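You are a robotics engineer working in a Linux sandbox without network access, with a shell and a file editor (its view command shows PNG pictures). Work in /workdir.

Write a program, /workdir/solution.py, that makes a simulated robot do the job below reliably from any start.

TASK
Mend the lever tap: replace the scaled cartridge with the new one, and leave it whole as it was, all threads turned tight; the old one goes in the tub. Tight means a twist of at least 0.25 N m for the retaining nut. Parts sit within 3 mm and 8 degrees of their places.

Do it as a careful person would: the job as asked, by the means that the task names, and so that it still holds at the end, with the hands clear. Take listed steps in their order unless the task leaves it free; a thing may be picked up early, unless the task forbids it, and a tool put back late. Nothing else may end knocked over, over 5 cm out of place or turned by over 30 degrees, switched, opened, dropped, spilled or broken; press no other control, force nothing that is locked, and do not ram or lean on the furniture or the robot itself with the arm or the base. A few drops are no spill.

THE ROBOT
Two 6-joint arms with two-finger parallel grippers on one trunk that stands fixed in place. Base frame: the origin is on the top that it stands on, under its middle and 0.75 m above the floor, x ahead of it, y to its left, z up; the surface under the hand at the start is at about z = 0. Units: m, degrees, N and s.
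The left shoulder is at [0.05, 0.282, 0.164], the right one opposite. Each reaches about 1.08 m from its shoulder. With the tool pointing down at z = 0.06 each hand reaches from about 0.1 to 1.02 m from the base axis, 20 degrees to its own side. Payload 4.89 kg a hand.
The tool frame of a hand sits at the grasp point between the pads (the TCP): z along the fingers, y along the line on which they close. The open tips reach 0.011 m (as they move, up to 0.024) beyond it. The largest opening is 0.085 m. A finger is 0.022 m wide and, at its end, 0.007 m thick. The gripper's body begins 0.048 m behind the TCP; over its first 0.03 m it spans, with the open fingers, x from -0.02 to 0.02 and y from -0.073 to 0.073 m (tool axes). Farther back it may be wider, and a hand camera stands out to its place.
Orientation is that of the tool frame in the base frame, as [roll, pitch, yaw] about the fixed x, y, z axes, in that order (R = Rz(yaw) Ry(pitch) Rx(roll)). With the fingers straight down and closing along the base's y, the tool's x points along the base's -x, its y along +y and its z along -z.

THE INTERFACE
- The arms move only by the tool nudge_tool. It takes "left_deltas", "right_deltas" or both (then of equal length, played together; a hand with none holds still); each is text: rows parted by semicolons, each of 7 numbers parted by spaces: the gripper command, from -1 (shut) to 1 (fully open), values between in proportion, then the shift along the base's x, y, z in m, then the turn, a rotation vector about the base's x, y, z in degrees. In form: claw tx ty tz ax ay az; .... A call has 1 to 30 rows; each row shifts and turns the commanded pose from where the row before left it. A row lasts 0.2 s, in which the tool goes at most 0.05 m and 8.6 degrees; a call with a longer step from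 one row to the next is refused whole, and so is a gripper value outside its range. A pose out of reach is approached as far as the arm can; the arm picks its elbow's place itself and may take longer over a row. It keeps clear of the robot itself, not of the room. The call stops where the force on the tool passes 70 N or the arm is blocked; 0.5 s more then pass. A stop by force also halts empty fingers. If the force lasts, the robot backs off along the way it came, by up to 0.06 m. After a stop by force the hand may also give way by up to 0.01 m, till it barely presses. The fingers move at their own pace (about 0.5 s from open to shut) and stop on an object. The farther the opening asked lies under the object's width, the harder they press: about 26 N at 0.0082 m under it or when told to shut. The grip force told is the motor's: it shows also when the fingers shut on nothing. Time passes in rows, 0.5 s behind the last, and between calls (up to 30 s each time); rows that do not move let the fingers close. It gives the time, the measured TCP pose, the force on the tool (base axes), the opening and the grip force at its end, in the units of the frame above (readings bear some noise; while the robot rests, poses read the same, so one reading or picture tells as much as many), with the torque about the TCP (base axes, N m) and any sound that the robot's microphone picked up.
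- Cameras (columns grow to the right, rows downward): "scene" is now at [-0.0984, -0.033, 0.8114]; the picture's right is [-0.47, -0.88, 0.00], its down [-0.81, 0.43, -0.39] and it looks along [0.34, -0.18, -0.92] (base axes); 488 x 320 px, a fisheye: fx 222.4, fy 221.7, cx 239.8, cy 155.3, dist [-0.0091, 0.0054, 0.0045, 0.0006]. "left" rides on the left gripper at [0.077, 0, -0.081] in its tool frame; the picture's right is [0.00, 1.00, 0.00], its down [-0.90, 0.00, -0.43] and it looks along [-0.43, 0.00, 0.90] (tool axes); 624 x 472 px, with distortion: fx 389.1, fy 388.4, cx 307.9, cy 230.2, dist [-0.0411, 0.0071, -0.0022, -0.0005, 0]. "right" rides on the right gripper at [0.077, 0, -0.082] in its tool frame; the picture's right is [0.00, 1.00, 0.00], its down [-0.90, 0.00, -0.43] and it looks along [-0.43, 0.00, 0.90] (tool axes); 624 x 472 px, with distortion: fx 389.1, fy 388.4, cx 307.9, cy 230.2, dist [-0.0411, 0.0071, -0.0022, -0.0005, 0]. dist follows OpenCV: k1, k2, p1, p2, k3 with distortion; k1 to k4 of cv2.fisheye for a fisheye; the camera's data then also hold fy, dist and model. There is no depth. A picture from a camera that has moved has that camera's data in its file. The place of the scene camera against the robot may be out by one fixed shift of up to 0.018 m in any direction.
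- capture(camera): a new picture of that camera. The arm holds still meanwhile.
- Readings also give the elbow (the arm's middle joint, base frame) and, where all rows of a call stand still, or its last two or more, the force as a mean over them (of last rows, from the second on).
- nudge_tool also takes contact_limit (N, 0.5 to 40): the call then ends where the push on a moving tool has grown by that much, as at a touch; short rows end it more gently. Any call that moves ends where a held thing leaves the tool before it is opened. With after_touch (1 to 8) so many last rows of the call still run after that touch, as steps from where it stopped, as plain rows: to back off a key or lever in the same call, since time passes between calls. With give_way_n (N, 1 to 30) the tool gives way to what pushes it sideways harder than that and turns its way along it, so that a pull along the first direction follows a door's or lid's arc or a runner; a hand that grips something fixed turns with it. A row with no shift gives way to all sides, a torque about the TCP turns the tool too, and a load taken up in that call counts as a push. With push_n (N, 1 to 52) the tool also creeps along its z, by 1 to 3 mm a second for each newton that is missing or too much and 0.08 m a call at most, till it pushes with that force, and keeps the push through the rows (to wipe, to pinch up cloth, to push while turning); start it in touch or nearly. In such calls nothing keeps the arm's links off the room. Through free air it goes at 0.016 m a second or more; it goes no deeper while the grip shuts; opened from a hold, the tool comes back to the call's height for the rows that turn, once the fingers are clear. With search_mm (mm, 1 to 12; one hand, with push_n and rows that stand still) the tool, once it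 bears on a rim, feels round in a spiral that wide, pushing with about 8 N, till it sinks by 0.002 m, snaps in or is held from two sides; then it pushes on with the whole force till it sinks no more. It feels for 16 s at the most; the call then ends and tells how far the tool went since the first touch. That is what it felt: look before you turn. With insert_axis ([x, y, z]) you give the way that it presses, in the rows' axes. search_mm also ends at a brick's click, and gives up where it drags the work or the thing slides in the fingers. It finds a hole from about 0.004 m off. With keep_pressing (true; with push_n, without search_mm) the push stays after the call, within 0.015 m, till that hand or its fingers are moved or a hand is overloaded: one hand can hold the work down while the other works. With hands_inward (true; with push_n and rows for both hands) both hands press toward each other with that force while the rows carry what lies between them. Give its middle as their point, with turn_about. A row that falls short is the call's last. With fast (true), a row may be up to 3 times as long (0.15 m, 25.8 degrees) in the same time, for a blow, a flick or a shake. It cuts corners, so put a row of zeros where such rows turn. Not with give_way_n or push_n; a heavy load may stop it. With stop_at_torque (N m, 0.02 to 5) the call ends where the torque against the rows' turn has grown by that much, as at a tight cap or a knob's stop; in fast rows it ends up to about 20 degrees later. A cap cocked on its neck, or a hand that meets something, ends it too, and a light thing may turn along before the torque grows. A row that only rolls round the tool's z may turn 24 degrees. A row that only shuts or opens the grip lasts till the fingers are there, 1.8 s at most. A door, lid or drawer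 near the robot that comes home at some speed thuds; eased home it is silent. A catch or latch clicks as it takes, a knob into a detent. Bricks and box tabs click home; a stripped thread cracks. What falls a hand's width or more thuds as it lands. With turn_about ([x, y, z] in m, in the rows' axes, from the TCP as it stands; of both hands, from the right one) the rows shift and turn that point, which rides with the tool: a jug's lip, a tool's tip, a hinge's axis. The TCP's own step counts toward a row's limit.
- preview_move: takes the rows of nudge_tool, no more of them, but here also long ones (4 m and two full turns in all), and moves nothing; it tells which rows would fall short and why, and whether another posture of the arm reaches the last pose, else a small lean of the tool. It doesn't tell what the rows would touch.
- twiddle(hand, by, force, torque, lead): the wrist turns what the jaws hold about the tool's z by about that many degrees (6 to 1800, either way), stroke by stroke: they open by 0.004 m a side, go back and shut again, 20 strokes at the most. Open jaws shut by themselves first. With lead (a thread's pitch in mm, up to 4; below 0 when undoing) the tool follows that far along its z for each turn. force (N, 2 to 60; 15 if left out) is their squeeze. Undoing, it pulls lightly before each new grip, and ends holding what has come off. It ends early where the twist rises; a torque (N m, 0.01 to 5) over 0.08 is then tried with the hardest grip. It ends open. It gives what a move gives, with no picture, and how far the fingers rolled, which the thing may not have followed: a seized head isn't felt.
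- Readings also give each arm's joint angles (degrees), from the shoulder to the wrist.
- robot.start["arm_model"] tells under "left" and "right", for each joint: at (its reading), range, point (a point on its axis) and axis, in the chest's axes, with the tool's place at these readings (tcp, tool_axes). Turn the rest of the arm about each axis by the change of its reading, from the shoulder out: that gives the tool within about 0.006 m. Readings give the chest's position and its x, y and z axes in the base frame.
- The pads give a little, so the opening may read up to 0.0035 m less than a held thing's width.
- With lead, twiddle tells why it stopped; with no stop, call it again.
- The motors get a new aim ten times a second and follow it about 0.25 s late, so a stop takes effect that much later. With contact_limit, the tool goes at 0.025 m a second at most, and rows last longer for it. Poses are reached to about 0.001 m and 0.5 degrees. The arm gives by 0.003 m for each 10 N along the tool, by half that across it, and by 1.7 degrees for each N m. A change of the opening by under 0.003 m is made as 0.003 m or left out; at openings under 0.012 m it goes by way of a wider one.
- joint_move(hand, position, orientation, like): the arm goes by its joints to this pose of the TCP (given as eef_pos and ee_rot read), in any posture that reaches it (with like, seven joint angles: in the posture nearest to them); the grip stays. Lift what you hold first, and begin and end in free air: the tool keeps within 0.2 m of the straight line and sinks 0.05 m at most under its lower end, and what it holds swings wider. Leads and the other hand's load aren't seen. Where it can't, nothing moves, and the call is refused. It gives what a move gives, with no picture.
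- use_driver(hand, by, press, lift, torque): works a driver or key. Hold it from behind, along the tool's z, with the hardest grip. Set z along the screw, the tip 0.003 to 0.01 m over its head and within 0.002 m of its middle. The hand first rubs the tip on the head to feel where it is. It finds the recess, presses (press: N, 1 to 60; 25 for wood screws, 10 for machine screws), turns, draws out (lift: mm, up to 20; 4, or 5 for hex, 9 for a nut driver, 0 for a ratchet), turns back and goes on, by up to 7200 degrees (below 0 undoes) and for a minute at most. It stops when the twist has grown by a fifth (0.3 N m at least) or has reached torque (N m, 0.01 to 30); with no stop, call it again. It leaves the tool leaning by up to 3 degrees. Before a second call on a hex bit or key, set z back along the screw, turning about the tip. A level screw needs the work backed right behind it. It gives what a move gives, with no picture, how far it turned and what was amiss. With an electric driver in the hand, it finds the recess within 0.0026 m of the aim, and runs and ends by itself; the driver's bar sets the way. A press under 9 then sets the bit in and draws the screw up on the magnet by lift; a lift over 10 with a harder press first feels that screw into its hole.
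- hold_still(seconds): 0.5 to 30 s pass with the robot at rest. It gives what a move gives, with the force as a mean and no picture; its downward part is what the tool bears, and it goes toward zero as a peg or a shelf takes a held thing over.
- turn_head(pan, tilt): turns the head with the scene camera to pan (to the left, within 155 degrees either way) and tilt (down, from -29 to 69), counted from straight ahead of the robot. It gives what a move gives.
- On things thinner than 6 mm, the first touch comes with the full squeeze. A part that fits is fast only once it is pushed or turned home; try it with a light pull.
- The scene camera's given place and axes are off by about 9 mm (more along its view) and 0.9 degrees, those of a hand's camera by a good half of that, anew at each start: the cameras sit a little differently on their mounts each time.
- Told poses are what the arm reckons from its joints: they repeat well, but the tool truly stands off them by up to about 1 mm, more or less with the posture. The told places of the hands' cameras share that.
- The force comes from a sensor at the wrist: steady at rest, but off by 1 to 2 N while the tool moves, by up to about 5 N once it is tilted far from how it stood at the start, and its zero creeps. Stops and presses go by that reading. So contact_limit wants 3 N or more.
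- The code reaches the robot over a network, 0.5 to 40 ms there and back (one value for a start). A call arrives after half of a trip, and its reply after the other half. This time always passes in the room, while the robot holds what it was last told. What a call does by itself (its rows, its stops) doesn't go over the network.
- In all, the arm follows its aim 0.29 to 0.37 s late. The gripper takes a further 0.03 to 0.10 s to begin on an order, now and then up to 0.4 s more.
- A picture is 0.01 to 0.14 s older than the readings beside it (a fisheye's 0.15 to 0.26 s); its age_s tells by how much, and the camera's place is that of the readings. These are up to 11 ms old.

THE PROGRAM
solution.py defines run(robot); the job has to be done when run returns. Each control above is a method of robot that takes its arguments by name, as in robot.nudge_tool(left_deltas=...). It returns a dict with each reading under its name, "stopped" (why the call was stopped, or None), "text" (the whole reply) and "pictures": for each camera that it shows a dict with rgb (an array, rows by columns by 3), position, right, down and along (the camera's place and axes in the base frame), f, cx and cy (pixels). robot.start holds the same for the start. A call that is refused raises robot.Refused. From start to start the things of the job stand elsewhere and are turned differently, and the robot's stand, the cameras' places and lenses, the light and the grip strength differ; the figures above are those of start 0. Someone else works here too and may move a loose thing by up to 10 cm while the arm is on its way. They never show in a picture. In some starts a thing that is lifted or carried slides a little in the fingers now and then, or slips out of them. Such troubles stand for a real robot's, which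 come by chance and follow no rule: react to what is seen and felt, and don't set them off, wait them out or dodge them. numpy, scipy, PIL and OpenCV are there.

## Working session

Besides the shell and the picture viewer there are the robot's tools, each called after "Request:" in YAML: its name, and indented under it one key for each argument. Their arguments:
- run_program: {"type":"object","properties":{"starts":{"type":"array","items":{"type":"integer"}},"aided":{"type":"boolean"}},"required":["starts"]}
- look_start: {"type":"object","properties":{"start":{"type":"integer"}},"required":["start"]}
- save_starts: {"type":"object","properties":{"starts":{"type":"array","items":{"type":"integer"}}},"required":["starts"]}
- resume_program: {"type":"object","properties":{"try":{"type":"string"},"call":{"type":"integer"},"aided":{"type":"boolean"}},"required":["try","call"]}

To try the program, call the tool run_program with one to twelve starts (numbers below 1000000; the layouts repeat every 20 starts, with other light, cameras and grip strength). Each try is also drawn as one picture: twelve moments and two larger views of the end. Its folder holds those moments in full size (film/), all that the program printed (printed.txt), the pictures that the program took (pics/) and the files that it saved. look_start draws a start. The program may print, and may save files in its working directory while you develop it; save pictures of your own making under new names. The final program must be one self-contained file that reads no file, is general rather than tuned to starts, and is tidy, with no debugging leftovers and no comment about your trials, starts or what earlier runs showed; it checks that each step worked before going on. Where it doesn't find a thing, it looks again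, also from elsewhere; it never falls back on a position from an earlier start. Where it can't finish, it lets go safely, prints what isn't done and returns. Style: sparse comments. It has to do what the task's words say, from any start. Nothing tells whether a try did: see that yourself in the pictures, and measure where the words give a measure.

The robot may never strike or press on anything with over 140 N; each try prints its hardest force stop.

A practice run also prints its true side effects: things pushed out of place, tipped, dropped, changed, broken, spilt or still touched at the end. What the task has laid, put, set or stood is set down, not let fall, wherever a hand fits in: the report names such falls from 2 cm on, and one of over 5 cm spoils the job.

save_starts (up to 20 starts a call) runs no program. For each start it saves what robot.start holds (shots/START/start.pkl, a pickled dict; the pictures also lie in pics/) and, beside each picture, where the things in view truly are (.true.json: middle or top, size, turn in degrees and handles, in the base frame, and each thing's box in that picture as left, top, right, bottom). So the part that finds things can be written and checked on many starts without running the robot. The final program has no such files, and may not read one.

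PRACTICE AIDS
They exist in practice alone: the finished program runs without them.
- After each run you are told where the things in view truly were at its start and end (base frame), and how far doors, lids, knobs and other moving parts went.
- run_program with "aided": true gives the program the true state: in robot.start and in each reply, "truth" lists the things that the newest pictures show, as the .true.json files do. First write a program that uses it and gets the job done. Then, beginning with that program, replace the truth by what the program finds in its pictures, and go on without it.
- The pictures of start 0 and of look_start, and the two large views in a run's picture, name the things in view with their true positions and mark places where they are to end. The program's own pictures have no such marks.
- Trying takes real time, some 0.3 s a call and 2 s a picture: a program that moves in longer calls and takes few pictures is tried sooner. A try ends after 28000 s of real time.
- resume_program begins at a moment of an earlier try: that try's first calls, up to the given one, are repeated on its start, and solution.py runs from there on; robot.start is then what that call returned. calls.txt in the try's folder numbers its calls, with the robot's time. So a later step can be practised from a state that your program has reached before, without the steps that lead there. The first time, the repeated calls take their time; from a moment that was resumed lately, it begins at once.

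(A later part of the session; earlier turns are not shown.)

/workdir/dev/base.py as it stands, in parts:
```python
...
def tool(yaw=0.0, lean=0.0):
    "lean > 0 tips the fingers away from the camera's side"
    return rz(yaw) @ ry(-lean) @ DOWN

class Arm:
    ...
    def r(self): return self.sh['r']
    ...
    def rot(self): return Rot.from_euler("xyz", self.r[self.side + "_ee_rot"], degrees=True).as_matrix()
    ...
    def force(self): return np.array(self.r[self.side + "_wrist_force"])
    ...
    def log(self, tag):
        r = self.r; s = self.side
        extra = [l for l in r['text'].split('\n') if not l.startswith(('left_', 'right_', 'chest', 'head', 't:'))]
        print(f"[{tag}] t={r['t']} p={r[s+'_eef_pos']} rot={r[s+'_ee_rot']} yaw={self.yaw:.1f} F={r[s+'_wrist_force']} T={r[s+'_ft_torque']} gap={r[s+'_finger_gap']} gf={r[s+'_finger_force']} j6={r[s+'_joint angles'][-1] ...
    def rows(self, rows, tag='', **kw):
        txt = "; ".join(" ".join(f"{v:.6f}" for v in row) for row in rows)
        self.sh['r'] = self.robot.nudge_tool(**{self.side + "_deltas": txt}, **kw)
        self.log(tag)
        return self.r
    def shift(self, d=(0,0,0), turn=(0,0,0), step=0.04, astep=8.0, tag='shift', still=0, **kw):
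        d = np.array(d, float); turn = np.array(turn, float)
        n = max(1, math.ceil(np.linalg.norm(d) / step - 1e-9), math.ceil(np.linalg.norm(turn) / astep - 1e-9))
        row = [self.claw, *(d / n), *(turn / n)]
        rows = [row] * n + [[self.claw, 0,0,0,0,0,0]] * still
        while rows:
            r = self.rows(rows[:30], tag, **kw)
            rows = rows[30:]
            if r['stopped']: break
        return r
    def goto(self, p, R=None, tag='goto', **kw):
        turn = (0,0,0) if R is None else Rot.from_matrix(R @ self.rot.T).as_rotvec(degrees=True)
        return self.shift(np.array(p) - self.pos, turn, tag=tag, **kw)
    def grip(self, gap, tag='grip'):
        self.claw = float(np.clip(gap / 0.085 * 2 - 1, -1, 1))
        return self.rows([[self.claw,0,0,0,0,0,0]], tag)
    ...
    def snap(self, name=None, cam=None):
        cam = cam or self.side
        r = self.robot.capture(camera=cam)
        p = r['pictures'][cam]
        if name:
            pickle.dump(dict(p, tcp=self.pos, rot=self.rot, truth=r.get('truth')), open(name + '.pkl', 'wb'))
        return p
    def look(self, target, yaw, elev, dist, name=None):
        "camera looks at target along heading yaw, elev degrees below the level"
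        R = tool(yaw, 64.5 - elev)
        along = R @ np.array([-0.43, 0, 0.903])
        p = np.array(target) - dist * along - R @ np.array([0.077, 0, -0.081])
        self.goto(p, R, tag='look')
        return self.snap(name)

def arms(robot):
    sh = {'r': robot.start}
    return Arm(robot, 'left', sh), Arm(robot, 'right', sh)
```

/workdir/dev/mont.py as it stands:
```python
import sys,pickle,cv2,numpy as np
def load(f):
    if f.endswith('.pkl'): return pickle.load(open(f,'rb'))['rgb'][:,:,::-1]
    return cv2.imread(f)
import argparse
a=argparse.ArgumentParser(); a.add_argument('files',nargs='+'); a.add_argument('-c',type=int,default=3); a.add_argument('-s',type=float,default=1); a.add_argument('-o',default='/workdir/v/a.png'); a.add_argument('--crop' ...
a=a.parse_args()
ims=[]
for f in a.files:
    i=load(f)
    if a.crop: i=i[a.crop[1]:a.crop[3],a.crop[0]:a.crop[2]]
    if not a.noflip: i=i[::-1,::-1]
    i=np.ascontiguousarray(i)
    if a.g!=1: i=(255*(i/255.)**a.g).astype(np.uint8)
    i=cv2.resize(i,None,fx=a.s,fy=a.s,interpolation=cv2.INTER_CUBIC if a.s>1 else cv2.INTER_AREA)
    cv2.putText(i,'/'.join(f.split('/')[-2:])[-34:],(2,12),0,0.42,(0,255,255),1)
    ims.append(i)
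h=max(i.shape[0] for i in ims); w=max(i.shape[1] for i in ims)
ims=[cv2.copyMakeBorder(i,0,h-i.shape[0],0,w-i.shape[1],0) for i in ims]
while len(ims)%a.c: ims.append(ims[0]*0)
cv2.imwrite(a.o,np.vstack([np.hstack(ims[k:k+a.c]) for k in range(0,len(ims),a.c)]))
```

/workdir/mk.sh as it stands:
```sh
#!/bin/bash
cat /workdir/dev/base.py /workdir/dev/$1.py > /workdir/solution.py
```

View /workdir/v/a.png

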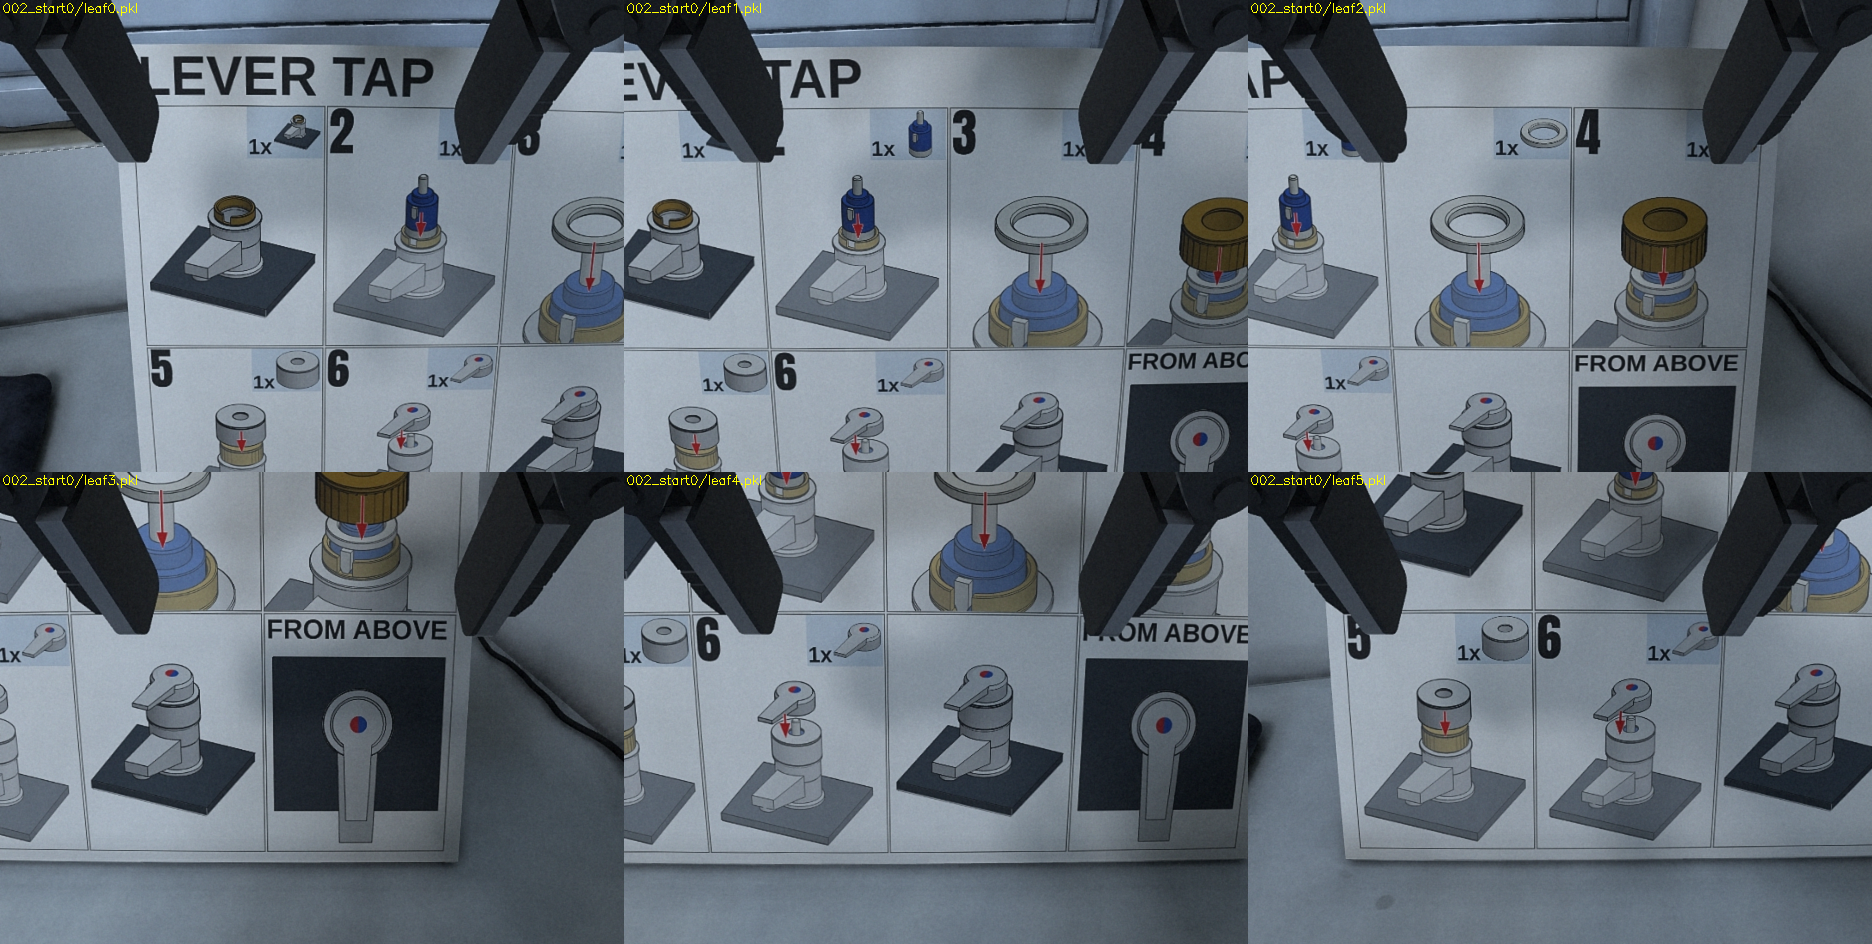

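View /workdir/v/b.png

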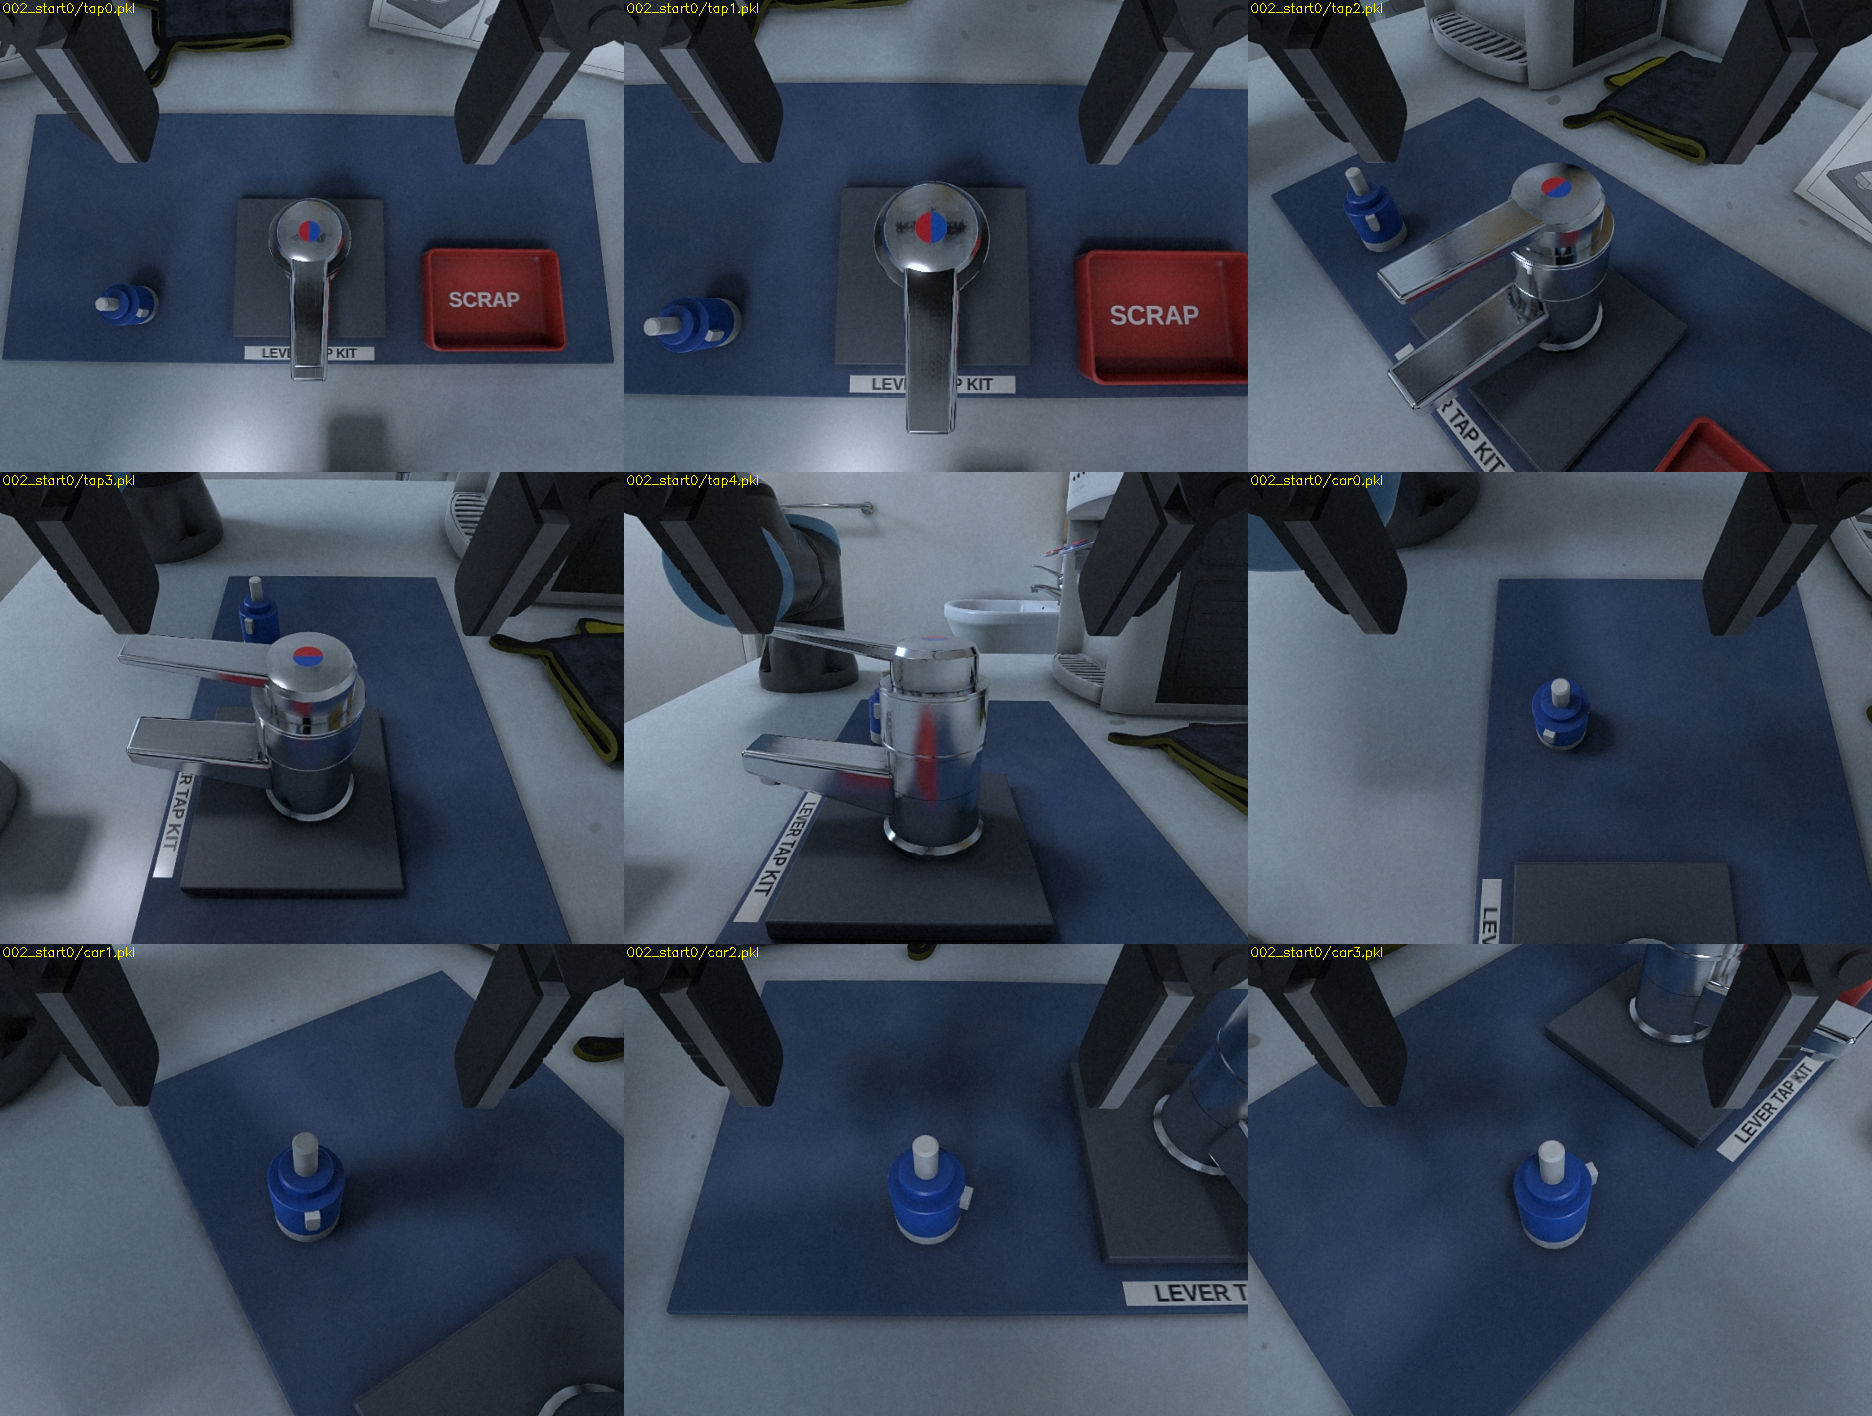

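```bash
cd /workdir; python3 - <<'EOF'
s=open('dev/base.py').read()
a=s.index("        extra = [l for l"); b=s.index("    def rows(")
s=s[:a]+'''        extra = [l for l in r['text'].split('\\n') if not l.startswith(('left_', 'right_', 'chest', 'head', 't:', 'left joints', 'right joints', 'truth'))]
        f = lambda v, k=1, d=1: ' '.join(f'{x*k:.{d}f}' for x in v)
        z = self.rot[:, 2]
        with open('log.txt', 'a') as o:
            o.write(f"{s[0]} {tag} t={r['t']} p={f(r[s+'_eef_pos'],1000)} yaw={self.yaw:.1f} z={f(z[:2],57.3)} F={f(r[s+'_wrist_force'])} T={f(r[s+'_ft_torque'],1,2)} gap={r[s+'_finger_gap']*1000:.1f} gf={r[s+'_finger_force']} {r['stopped'] or ''} {extra or ''}\\n")
    def truth(self, names=('cartridge','shroud','lever','nut','washer','ring','tub')):
        with open('log.txt', 'a') as o:
            t = self.sh.get('truth') or []
            if isinstance(t, dict): t = t.get('things', t)
            for k in t:
                if any(n in k['name'] for n in names) and 'board' not in k['name']:
                    o.write('   ' + json.dumps({a: b for a, b in k.items() if a != 'box'}).replace('"','') + '\\n')
'''+s[b:]
s=s.replace("        p = r['pictures'][cam]\n","        p = r['pictures'][cam]\n        self.sh['truth'] = r.get('truth')\n")
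open('dev/base.py','w').write(s)
EOF
cat > dev/e2.py <<'EOF'
def run(robot):
    L, R = arms(robot)
    tap = np.array([0.26, 0.02, 0.0])
    L.goto([0.28, 0.22, 0.35], tool(-90))
    L.look(tap + [0, 0, 0.115], -90, 12, 0.24, 'side0')
    L.truth()
    R.goto(tap + [0, 0, 0.3], tool(0))
    R.grip(0.066)
    R.goto(tap + [0, 0, 0.17], tool(0))
    R.snap('r0')
    R.goto(tap + [0, 0, 0.134], tool(0), contact_limit=6)
    R.grip(0.0)
    R.snap('r1'); L.snap('side1')
    for i in range(14):
        R.shift([0, 0, 0.002], tag='pull')
    R.snap('r2'); L.snap('side2'); L.truth()
    R.shift([0, 0, 0.03])
    R.snap('r3'); L.snap('side3'); L.truth()
EOF
./mk.sh e2
```

```text
(no output)
```

Request:
run_program:
  starts: [0]
  aided: true

```text
start 0: the program ran to its end; ended at 28 s after 30 calls; force stops 0; side effects: mix lever is still touched; picture: runs/003_start0/film.png
truly, at the start (base frame, m): new cartridge middle [0.212, 0.178, 0.041], turned -21.0 degrees; shroud middle [0.26, 0.02, 0.094], turned -90.0 degrees; tap lever middle [0.229, 0.02, 0.124], turned -90.0 degrees; scrap tray top [0.22, -0.145, 0.009], turned -90.0 degrees; blue cold water paddle middle [0.45, 0.348, 0.2], turned to -0.0 degrees (shut 0.0, open 20.0); bottle seat middle [0.613, 0.396, 0.353], turned -92.0 degrees; red hot water paddle middle [0.454, 0.451, 0.2], turned to -0.0 degrees (shut 0.0, open 20.0); water dispenser middle [0.59, 0.397, 0.193], turned -92.0 degrees; leaflet middle [0.567, -0.266, 0.133], turned -102.0 degrees; drip tray grille middle [0.482, 0.402, 0.028], turned -92.0 degrees; drip tray middle [0.482, 0.402, 0.019], turned -92.0 degrees; grey and yellow cloth middle [0.573, 0.123, 0.011], its own corners [[0.491, 0.19, 0.003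], [0.442, 0.195, 0.003], [0.55, 0.228, 0.003], [0.482, 0.155, 0.008]], 32% lying open
truly, at the end (base frame, m): new cartridge middle [0.212, 0.178, 0.041], turned -21.0 degrees; shroud middle [0.26, 0.02, 0.094], turned -90.0 degrees; tap lever middle [0.229, 0.02, 0.182], turned -90.0 degrees; scaled cartridge middle [0.258, 0.02, 0.089], turned -90.0 degrees; scrap tray top [0.22, -0.145, 0.009], turned -90.0 degrees; lever tap middle [0.235, 0.02, 0.048], turned -90.0 degrees; lever tap kit board middle [0.285, 0.02, 0.003], turned -90.0 degrees; tub middle [0.22, -0.145, 0.02], turned -90.0 degrees; blue cold water paddle middle [0.45, 0.348, 0.2], turned to -0.0 degrees (shut 0.0, open 20.0); grey and yellow cloth middle [0.573, 0.123, 0.011], its own corners [[0.491, 0.19, 0.003], [0.442, 0.195, 0.003], [0.55, 0.228, 0.003], [0.482, 0.155, 0.008]], 32% lying open; red hot water paddle middle [0.454, 0.451, 0.2], turned to -0.0 degrees (shut 0.0, open 20.0); drip tray grille middle [0.482, 0.402, 0.028], turned -92.0 degrees; drip tray middle [0.482, 0.402, 0.019], turned -92.0 degrees; leaflet middle [0.567, -0.266, 0.133], turned -102.0 degrees; water dispenser middle [0.59, 0.397, 0.193], turned -92.0 degrees
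truly, parts that move: blue cold water paddle turns from 0 (shut) to 20 (open) degrees: -0 at the start, -0 to -0 on the way, -0 at the end; red hot water paddle turns from 0 (shut) to 20 (open) degrees: -0 at the start, -0 to -0 on the way, -0 at the end
```

```bash
cd /workdir; d=$(ls -d runs/* | tail -1); echo $d; cat $d/log.txt; cat $d/calls.txt | cut -c1-100 | tail -5; python3 dev/mont.py $d/side*.pkl $d/r?.pkl -c 4 -s 0.8
```

```text
runs/003_start0
l goto t=3.1 p=279.6 220.3 350.1 yaw=-90.1 z=0.0 0.1 F=-0.2 0.5 1.0 T=-0.06 -0.02 0.00 gap=85.3 gf=0.1  
l look t=5.2 p=259.9 143.3 177.0 yaw=-90.1 z=0.1 -45.5 F=0.0 1.4 0.7 T=-0.04 -0.05 0.01 gap=85.3 gf=0.0  
   {name: new cartridge, centre: [0.212, 0.178, 0.041], size: [0.035, 0.039, 0.072], yaw: -21.0, tilt: 0, foot_top_z: [0.005, 0.077]}
   {name: shroud, centre: [0.26, 0.02, 0.094], size: [0.057, 0.057, 0.03], yaw: -90.0, tilt: 0, foot_top_z: [0.079, 0.109]}
   {name: tap lever, centre: [0.229, 0.02, 0.124], size: [0.046, 0.107, 0.03], yaw: -90.0, tilt: 0, foot_top_z: [0.109, 0.139]}
   {name: lever tap, centre: [0.235, 0.02, 0.048], size: [0.14, 0.159, 0.086], yaw: -90.0, tilt: 0, foot_top_z: [0.005, 0.091]}
   {name: tub, centre: [0.22, -0.145, 0.02], size: [0.12, 0.09, 0.03], yaw: -90.0, tilt: 0, foot_top_z: [0.005, 0.035]}
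r goto t=7.6 p=260.1 20.2 299.4 yaw=-0.0 z=0.1 -0.1 F=-0.2 0.0 0.0 T=0.02 -0.01 0.02 gap=85.3 gf=0.1  
r grip t=8.7 p=259.9 20.1 300.1 yaw=-0.0 z=0.1 -0.1 F=0.3 -0.1 0.2 T=0.02 0.05 0.03 gap=66.0 gf=0.1  
r goto t=10.2 p=260.1 19.9 170.3 yaw=-0.0 z=0.1 -0.1 F=0.3 0.3 0.1 T=-0.04 0.05 0.04 gap=66.0 gf=0.1  
r goto t=12.4 p=260.4 20.4 134.1 yaw=0.0 z=-0.3 0.2 F=0.0 0.6 0.2 T=-0.10 0.02 0.01 gap=66.0 gf=0.0  
r grip t=14.2 p=260.5 20.3 134.3 yaw=0.0 z=-0.3 0.2 F=0.1 0.4 0.2 T=-0.07 0.01 0.00 gap=45.5 gf=26.0  
r pull t=15.1 p=260.5 20.3 134.3 yaw=0.0 z=-0.3 0.2 F=1.2 1.1 -5.5 T=-0.06 0.05 0.00 gap=45.5 gf=26.1  
r pull t=16.0 p=260.3 20.8 138.3 yaw=0.0 z=-0.2 0.3 F=0.0 0.2 -1.8 T=-0.05 0.00 0.00 gap=45.5 gf=25.9  ['heard: pop']
r pull t=16.9 p=260.6 20.5 139.4 yaw=0.0 z=-0.3 0.2 F=0.1 0.1 -1.8 T=-0.01 -0.01 0.02 gap=45.5 gf=25.6  
r pull t=17.8 p=260.5 20.6 141.0 yaw=0.0 z=-0.3 0.2 F=0.2 -0.2 -1.8 T=0.03 0.02 0.04 gap=45.5 gf=25.2  
r pull t=18.7 p=260.2 20.3 143.1 yaw=0.0 z=-0.3 0.2 F=0.2 0.3 -1.9 T=-0.05 0.02 0.04 gap=45.5 gf=26.1  
r pull t=19.6 p=260.3 20.5 145.7 yaw=0.0 z=-0.3 0.2 F=0.1 0.2 -1.6 T=-0.03 0.03 0.03 gap=45.5 gf=25.7  
r pull t=20.5 p=260.7 20.8 147.1 yaw=0.0 z=-0.3 0.2 F=-0.2 0.3 -1.6 T=-0.03 -0.02 0.02 gap=45.5 gf=25.9  
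r pull t=21.4 p=260.4 20.6 149.9 yaw=0.0 z=-0.3 0.2 F=-0.1 0.2 -1.8 T=-0.03 0.00 0.01 gap=45.5 gf=26.3  
r pull t=22.4 p=260.3 20.6 151.8 yaw=0.0 z=-0.3 0.2 F=-0.1 0.3 -1.8 T=-0.05 0.01 0.00 gap=45.5 gf=25.5  
r pull t=23.2 p=260.4 20.5 153.5 yaw=0.0 z=-0.3 0.2 F=0.0 0.2 -1.7 T=-0.04 0.02 0.00 gap=45.5 gf=25.8  
r pull t=24.2 p=260.4 20.3 155.9 yaw=0.0 z=-0.3 0.2 F=-0.3 0.3 -1.5 T=-0.07 -0.01 0.01 gap=45.5 gf=25.5  
r pull t=25.1 p=260.2 20.6 157.9 yaw=0.0 z=-0.3 0.2 F=0.1 0.5 -1.7 T=-0.09 0.01 0.01 gap=45.5 gf=25.8  
r pull t=26.0 p=260.4 20.4 159.8 yaw=0.0 z=-0.3 0.2 F=-0.1 0.5 -1.7 T=-0.07 -0.03 0.02 gap=45.5 gf=26.1  
r pull t=26.9 p=260.4 20.4 161.6 yaw=0.0 z=-0.3 0.2 F=0.0 0.4 -1.9 T=-0.06 -0.03 0.00 gap=45.5 gf=26.0  
   {name: new cartridge, centre: [0.212, 0.178, 0.041], size: [0.035, 0.039, 0.072], yaw: -21.0, tilt: 0, foot_top_z: [0.005, 0.077]}
   {name: shroud, centre: [0.26, 0.02, 0.094], size: [0.057, 0.057, 0.03], yaw: -90.0, tilt: 0, foot_top_z: [0.079, 0.109]}
   {name: tap lever, centre: [0.229, 0.02, 0.151], size: [0.046, 0.107, 0.03], yaw: -90.0, tilt: 0, foot_top_z: [0.136, 0.167]}
   {name: scaled cartridge, centre: [0.258, 0.02, 0.089], size: [0.035, 0.039, 0.072], yaw: -90.0, tilt: 0, foot_top_z: [0.053, 0.125]}
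   {name: lever tap, centre: [0.235, 0.02, 0.048], size: [0.14, 0.159, 0.086], yaw: -90.0, tilt: 0, foot_top_z: [0.005, 0.091]}
   {name: tub, centre: [0.22, -0.145, 0.02], size: [0.12, 0.09, 0.03], yaw: -90.0, tilt: 0, foot_top_z: [0.005, 0.035]}
r shift t=27.8 p=260.0 20.3 191.8 yaw=0.0 z=-0.3 0.2 F=0.4 0.2 -1.7 T=-0.03 0.06 -0.02 gap=45.5 gf=25.7  
   {name: new cartridge, centre: [0.212, 0.178, 0.041], size: [0.035, 0.039, 0.072], yaw: -21.0, tilt: 0, foot_top_z: [0.005, 0.077]}
   {name: shroud, centre: [0.26, 0.02, 0.094], size: [0.057, 0.057, 0.03], yaw: -90.0, tilt: 0, foot_top_z: [0.079, 0.109]}
   {name: tap lever, centre: [0.229, 0.02, 0.182], size: [0.046, 0.107, 0.03], yaw: -90.0, tilt: 0, foot_top_z: [0.166, 0.197]}
   {name: scaled cartridge, centre: [0.258, 0.02, 0.089], size: [0.035, 0.039, 0.072], yaw: -90.0, tilt: 0, foot_top_z: [0.053, 0.125]}
   {name: lever tap, centre: [0.235, 0.02, 0.048], size: [0.14, 0.159, 0.086], yaw: -90.0, tilt: 0, foot_top_z: [0.005, 0.091]}
   {name: tub, centre: [0.22, -0.145, 0.02], size: [0.12, 0.09, 0.03], yaw: -90.0, tilt: 0, foot_top_z: [0.005, 0.035]}
26 26.9 s capture
27 26.9 s capture
28 27.8 s nudge_tool
29 27.8 s capture
30 27.9 s capture
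```

View /workdir/v/a.png

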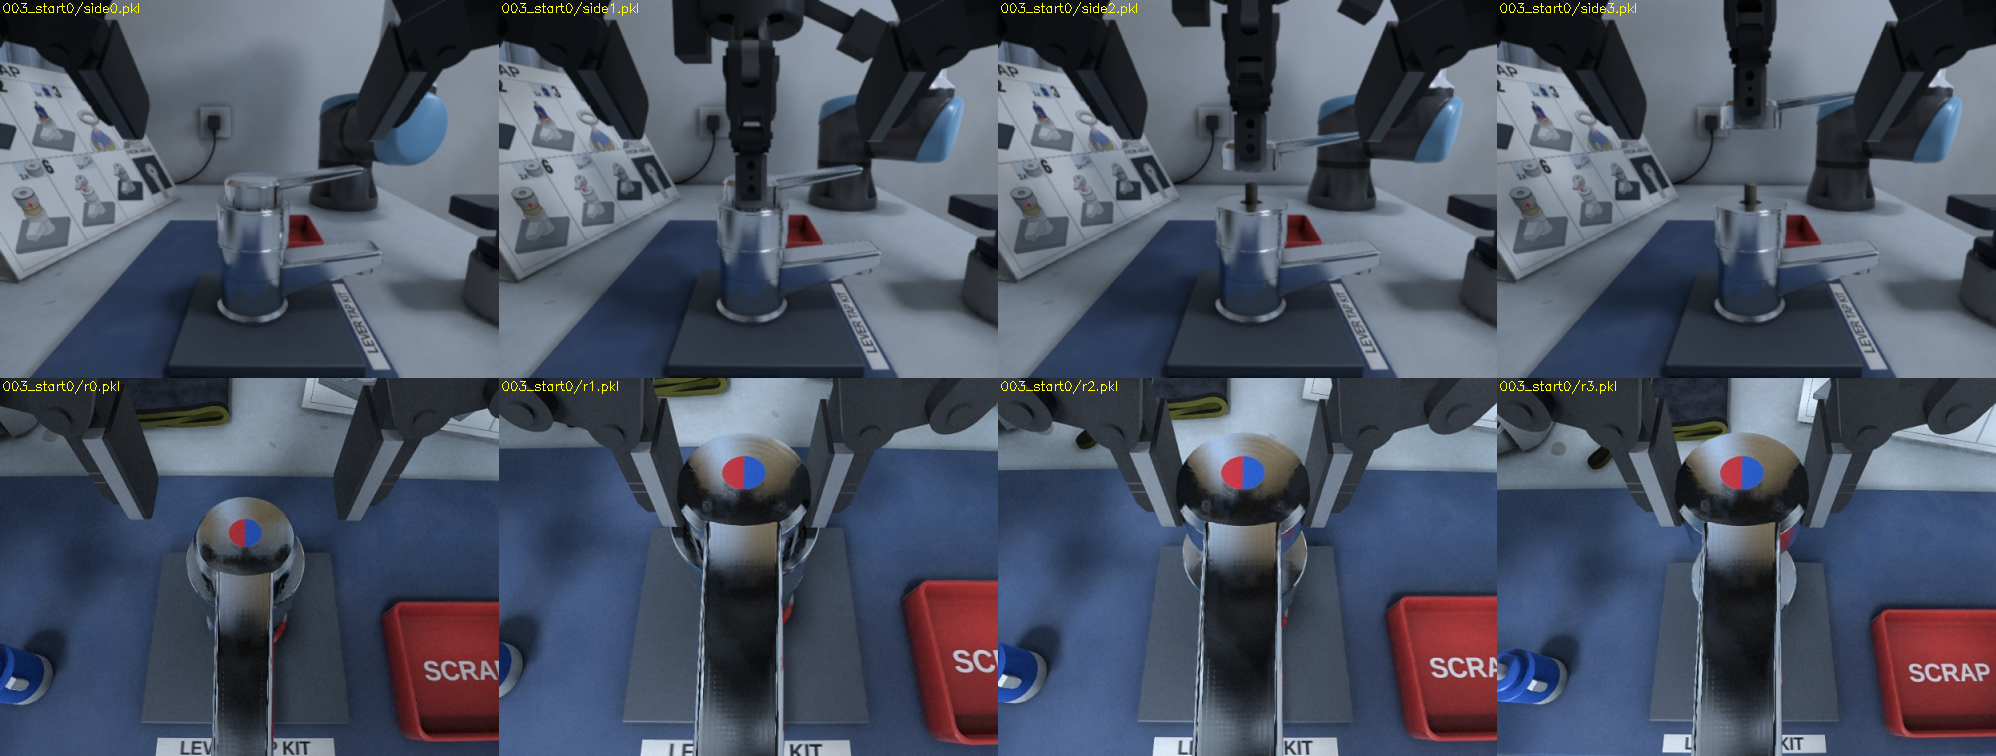

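```bash
cd /workdir; cat > dev/e3.py <<'EOF'
def run(robot):
    L, R = arms(robot)
    R.claw = -1
    tap = np.array([0.26, 0.02, 0.0])
    R.goto(tap + [0.11, -0.25, 0.19], tool(0))
    R.goto(tap + [0.11, -0.25, 0.04], tool(0))
    R.shift([0, 0, -0.02], contact_limit=4, step=0.002)
    R.snap('r0')
    R.grip(0.066)
    R.shift([0, 0, 0.06])
    R.snap('r1'); R.truth()
    R.goto(tap + [0.11, -0.25, 0.19], tool(0))
    R.goto(tap + [0, 0, 0.17], tool(0))
    R.grip(0.075)
    R.snap('r2')
    R.goto(tap + [0, 0, 0.108], tool(0), contact_limit=6)
    R.grip(0.0)
    R.snap('r3'); L.snap('side1')
    for i in range(8):
        R.shift([0, 0, 0.001], tag='pull')
        if R.force[2] < -15: break
    else:
        R.shift([0, 0, 0.06])
    R.snap('r4'); L.snap('side2'); L.truth()
EOF
./mk.sh e3
```

```text
(no output)
```

Request:
resume_program:
  try: "003_start0"
  call: 30
  aided: true

```text
start 0: the program ran to its end; ended at 54 s after 26 calls; force stops 0; side effects: mix shroud is still touched; picture: runs/004_start0/film.png
truly, at the start (base frame, m): new cartridge middle [0.212, 0.178, 0.041], turned -21.0 degrees; shroud middle [0.26, 0.02, 0.094], turned -90.0 degrees; tap lever middle [0.229, 0.02, 0.124], turned -90.0 degrees; scrap tray top [0.22, -0.145, 0.009], turned -90.0 degrees; blue cold water paddle middle [0.45, 0.348, 0.2], turned to -0.0 degrees (shut 0.0, open 20.0); bottle seat middle [0.613, 0.396, 0.353], turned -92.0 degrees; red hot water paddle middle [0.454, 0.451, 0.2], turned to -0.0 degrees (shut 0.0, open 20.0); water dispenser middle [0.59, 0.397, 0.193], turned -92.0 degrees; leaflet middle [0.567, -0.266, 0.133], turned -102.0 degrees; drip tray grille middle [0.482, 0.402, 0.028], turned -92.0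 degrees; drip tray middle [0.482, 0.402, 0.019], turned -92.0 degrees; grey and yellow cloth middle [0.573, 0.123, 0.011], its own corners [[0.491, 0.19, 0.003], [0.442, 0.195, 0.003], [0.55, 0.228, 0.003], [0.482, 0.155, 0.008]], 32% lying open
truly, at the end (base frame, m): new cartridge middle [0.212, 0.178, 0.041], turned -21.0 degrees; retaining nut middle [0.26, 0.02, 0.093], turned -90.0 degrees; shroud middle [0.26, 0.02, 0.147], turned -90.0 degrees; tap lever middle [0.339, -0.231, 0.02], turned -90.0 degrees; scaled cartridge middle [0.258, 0.02, 0.089], turned -90.0 degrees; scrap tray top [0.22, -0.145, 0.009], turned -90.0 degrees; lever tap middle [0.235, 0.02, 0.048], turned -90.0 degrees; lever tap kit board middle [0.285, 0.02, 0.003], turned -90.0 degrees; tub middle [0.22, -0.145, 0.02], turned -90.0 degrees; blue cold water paddle middle [0.45, 0.348, 0.2], turned to -0.0 degrees (shut 0.0, open 20.0); grey and yellow cloth middle [0.573, 0.123, 0.011], its own corners [[0.491, 0.19, 0.003], [0.442, 0.195, 0.003], [0.55, 0.228, 0.003], [0.482, 0.155, 0.008]], 32% lying open; red hot water paddle middle [0.454, 0.451, 0.2], turned to -0.0 degrees (shut 0.0, open 20.0); drip tray grille middle [0.482, 0.402, 0.028], turned -92.0 degrees; drip tray middle [0.482, 0.402, 0.019], turned -92.0 degrees; leaflet middle [0.567, -0.266, 0.133], turned -102.0 degrees; water dispenser middle [0.59, 0.397, 0.193], turned -92.0 degrees
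truly, parts that move: blue cold water paddle turns from 0 (shut) to 20 (open) degrees: -0 at the start, -0 to -0 on the way, -0 at the end; red hot water paddle turns from 0 (shut) to 20 (open) degrees: -0 at the start, -0 to -0 on the way, -0 at the end
```

```bash
cd /workdir; d=$(ls -d runs/* | tail -1); echo $d; cat $d/log.txt; cat $d/calls.txt | cut -c1-100 | tail -2; python3 dev/mont.py $d/side*.pkl $d/r?.pkl -c 4 -s 0.8
```

```text
runs/004_start0
r goto t=30.0 p=369.4 -229.5 190.6 yaw=0.1 z=-0.1 0.1 F=-0.2 0.2 -1.5 T=-0.03 -0.03 0.03 gap=45.5 gf=26.1  
r goto t=31.6 p=370.4 -231.0 39.9 yaw=0.1 z=0.1 -0.1 F=0.1 0.3 -1.0 T=-0.05 0.01 0.01 gap=45.5 gf=25.6  
r shift t=33.5 p=370.1 -230.8 30.5 yaw=0.1 z=0.2 -0.2 F=0.3 0.3 -1.1 T=-0.06 0.01 0.01 gap=45.5 gf=25.4 stopped in row 7 (right hand): the force on the tool changed by as much as was asked; the commanded pose now lies on the row's line, as far along as the tool got ["stopped in row 7 (right hand): the force on the tool changed by as much as was asked; the commanded pose now lies on the row's line, as far along as the tool got"]
r grip t=34.7 p=370.1 -230.8 30.5 yaw=0.1 z=0.2 -0.2 F=0.0 0.7 0.3 T=-0.12 -0.01 0.01 gap=66.3 gf=0.0  
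r shift t=35.8 p=370.2 -230.7 90.3 yaw=0.1 z=0.3 -0.2 F=0.4 0.3 0.0 T=-0.03 0.07 0.00 gap=66.3 gf=0.0  
   {name: new cartridge, centre: [0.212, 0.178, 0.041], size: [0.035, 0.039, 0.072], yaw: -21.0, tilt: 0, foot_top_z: [0.005, 0.077]}
   {name: shroud, centre: [0.26, 0.02, 0.094], size: [0.057, 0.057, 0.03], yaw: -90.0, tilt: 0, foot_top_z: [0.079, 0.109]}
   {name: tap lever, centre: [0.339, -0.231, 0.02], size: [0.046, 0.107, 0.03], yaw: -90.0, tilt: 0, foot_top_z: [0.005, 0.035]}
   {name: scaled cartridge, centre: [0.258, 0.02, 0.089], size: [0.035, 0.039, 0.072], yaw: -90.0, tilt: 0, foot_top_z: [0.053, 0.125]}
   {name: tub, centre: [0.22, -0.145, 0.02], size: [0.12, 0.09, 0.03], yaw: -90.0, tilt: 0, foot_top_z: [0.005, 0.035]}
   {name: lever tap, centre: [0.235, 0.02, 0.048], size: [0.14, 0.159, 0.086], yaw: -90.0, tilt: 0, foot_top_z: [0.005, 0.091]}
r goto t=37.1 p=369.8 -229.8 189.8 yaw=0.1 z=-0.0 0.1 F=0.1 0.2 -0.4 T=-0.04 0.02 0.02 gap=66.3 gf=0.1  
r goto t=39.2 p=260.3 19.6 169.6 yaw=-0.4 z=-0.1 -0.1 F=0.1 0.5 0.1 T=-0.08 0.04 0.00 gap=66.3 gf=0.1  
r grip t=40.3 p=260.4 19.6 169.6 yaw=-0.4 z=-0.2 -0.1 F=0.4 0.3 -0.1 T=-0.04 0.08 0.00 gap=75.7 gf=0.1  
r goto t=43.5 p=260.0 20.1 108.6 yaw=-0.1 z=-0.1 0.1 F=-0.1 0.2 0.2 T=-0.03 0.01 0.01 gap=75.7 gf=0.1  
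r grip t=45.3 p=260.1 20.2 109.0 yaw=-0.1 z=0.0 0.2 F=0.1 0.3 0.1 T=-0.05 0.02 -0.01 gap=56.7 gf=26.0  ['heard: pop']
r pull t=46.3 p=260.0 20.1 110.5 yaw=-0.1 z=-0.1 0.2 F=0.2 0.4 1.4 T=-0.12 0.11 0.01 gap=56.7 gf=25.6  
r pull t=47.2 p=260.0 20.2 110.5 yaw=-0.1 z=0.0 0.2 F=0.5 0.2 0.5 T=-0.04 0.09 0.03 gap=56.7 gf=26.0  
r pull t=48.1 p=260.1 20.1 111.2 yaw=-0.1 z=-0.1 0.2 F=0.2 0.5 -0.6 T=-0.08 0.06 0.03 gap=56.7 gf=25.3  
r pull t=49.0 p=260.1 20.1 112.7 yaw=-0.1 z=0.0 0.2 F=0.5 0.6 -0.4 T=-0.12 0.09 0.02 gap=56.7 gf=25.8  
r pull t=49.9 p=260.1 20.1 113.5 yaw=-0.1 z=0.0 0.2 F=0.2 0.3 -0.6 T=-0.07 0.05 0.01 gap=56.7 gf=26.0  
r pull t=50.8 p=259.9 20.2 114.5 yaw=-0.1 z=0.0 0.2 F=0.2 0.1 -0.5 T=-0.04 0.05 0.02 gap=56.7 gf=25.5  
r pull t=51.7 p=260.1 20.4 115.7 yaw=-0.1 z=0.0 0.2 F=0.2 0.0 -0.4 T=-0.02 0.07 0.01 gap=56.7 gf=25.3  
r pull t=52.6 p=260.0 20.4 116.3 yaw=-0.1 z=0.0 0.2 F=0.2 0.6 -0.4 T=-0.10 0.05 0.00 gap=56.7 gf=25.7  
r shift t=53.7 p=260.1 20.2 176.1 yaw=-0.1 z=-0.1 0.2 F=0.0 0.4 -0.5 T=-0.05 0.03 0.02 gap=56.7 gf=25.7  
   {name: new cartridge, centre: [0.212, 0.178, 0.041], size: [0.035, 0.039, 0.072], yaw: -21.0, tilt: 0, foot_top_z: [0.005, 0.077]}
   {name: retaining nut, centre: [0.26, 0.02, 0.093], size: [0.05, 0.05, 0.023], yaw: -90.0, tilt: 0, foot_top_z: [0.082, 0.105]}
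   {name: shroud, centre: [0.26, 0.02, 0.147], size: [0.057, 0.057, 0.03], yaw: -90.0, tilt: 1, foot_top_z: [0.131, 0.162]}
   {name: tap lever, centre: [0.339, -0.231, 0.02], size: [0.046, 0.107, 0.03], yaw: -90.0, tilt: 0, foot_top_z: [0.005, 0.035]}
   {name: scaled cartridge, centre: [0.258, 0.02, 0.089], size: [0.035, 0.039, 0.072], yaw: -90.0, tilt: 0, foot_top_z: [0.053, 0.125]}
   {name: lever tap, centre: [0.235, 0.02, 0.048], size: [0.14, 0.159, 0.086], yaw: -90.0, tilt: 0, foot_top_z: [0.005, 0.091]}
   {name: tub, centre: [0.22, -0.145, 0.02], size: [0.12, 0.09, 0.03], yaw: -90.0, tilt: 0, foot_top_z: [0.005, 0.035]}
55 53.7 s capture
56 53.8 s capture
```

View /workdir/v/a.png

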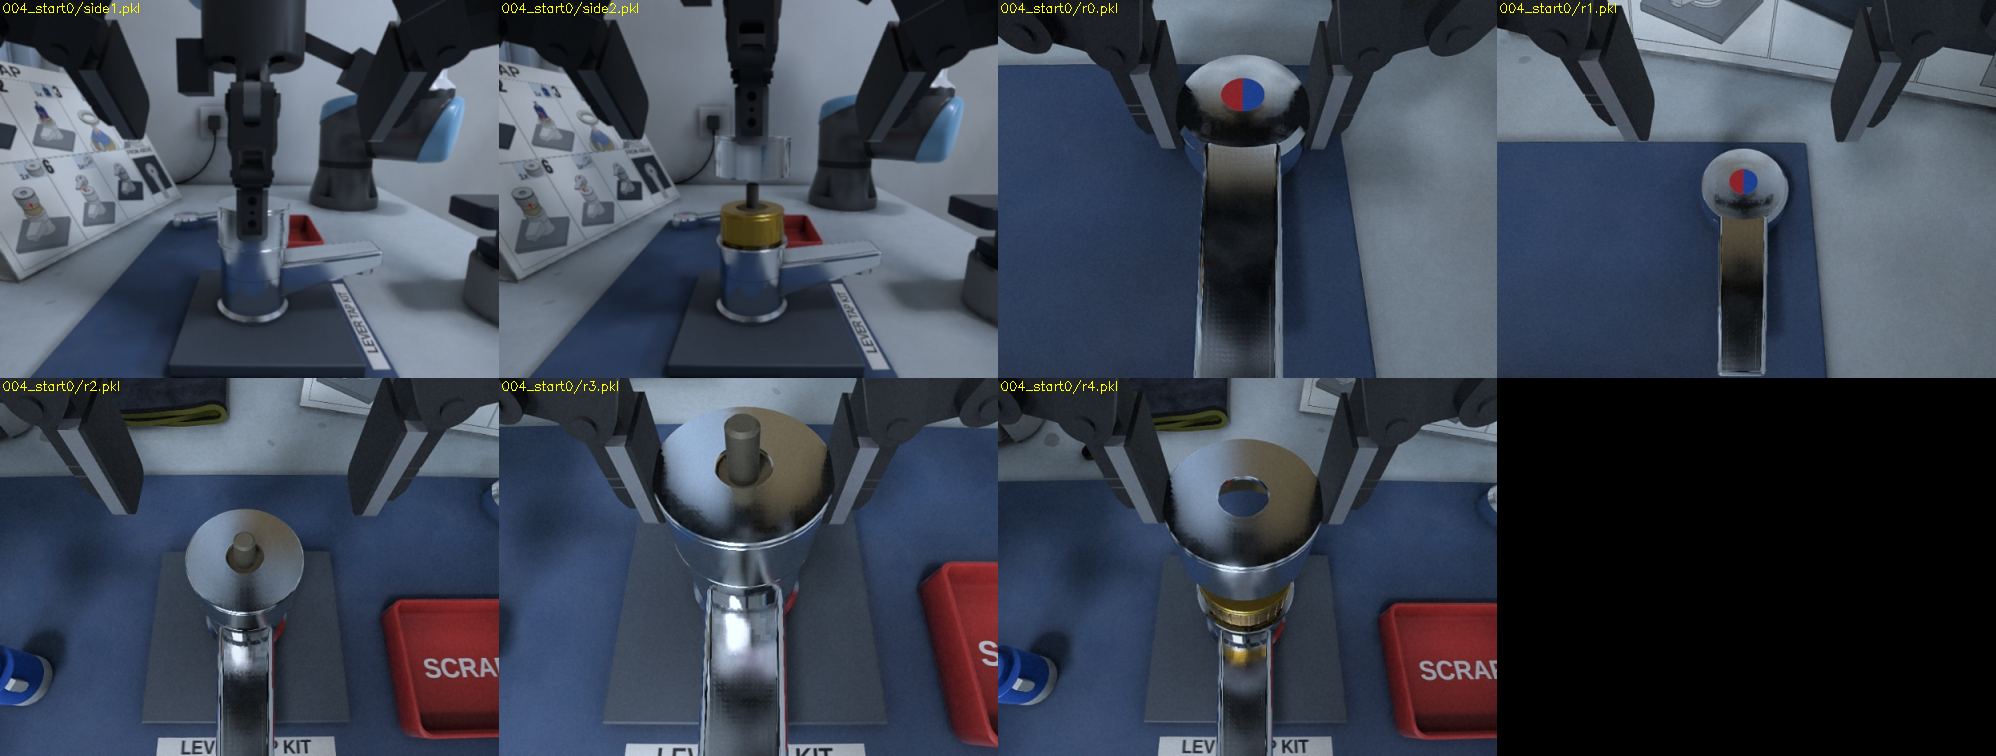

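```bash
cd /workdir; sed -n 40,58p runs/004_start0/calls.txt; sed -i 's/{r\[.stopped.\] or ..} {extra or ..}/{[e[:150] for e in extra] or chr(32)}/' dev/base.py; grep -n "extra" dev/base.py | cut -c1-60; cat > dev/e4.py <<'EOF'
def run(robot):
    L, R = arms(robot)
    R.claw = -1
    for i in range(10):
        L.snap(f'side{i}'); L.truth(['shroud'])
        R.shift([0, 0, 0.006], tag='pull')
    R.snap('r4'); L.snap(); L.truth(['shroud'])
EOF
./mk.sh e4
```

```text
40 40.3 s nudge_tool
41 40.4 s capture
42 43.5 s nudge_tool
43 45.3 s nudge_tool
44 45.3 s capture
45 45.4 s capture
46 46.3 s nudge_tool
47 47.2 s nudge_tool
48 48.1 s nudge_tool
49 49.0 s nudge_tool
50 49.9 s nudge_tool
51 50.8 s nudge_tool
52 51.7 s nudge_tool
53 52.6 s nudge_tool
54 53.7 s nudge_tool
55 53.7 s capture
56 53.8 s capture
41:        extra = [l for l in r['text'].split('\n') if not 
45:            o.write(f"{s[0]} {tag} t={r['t']} p={f(r[s+'_
```

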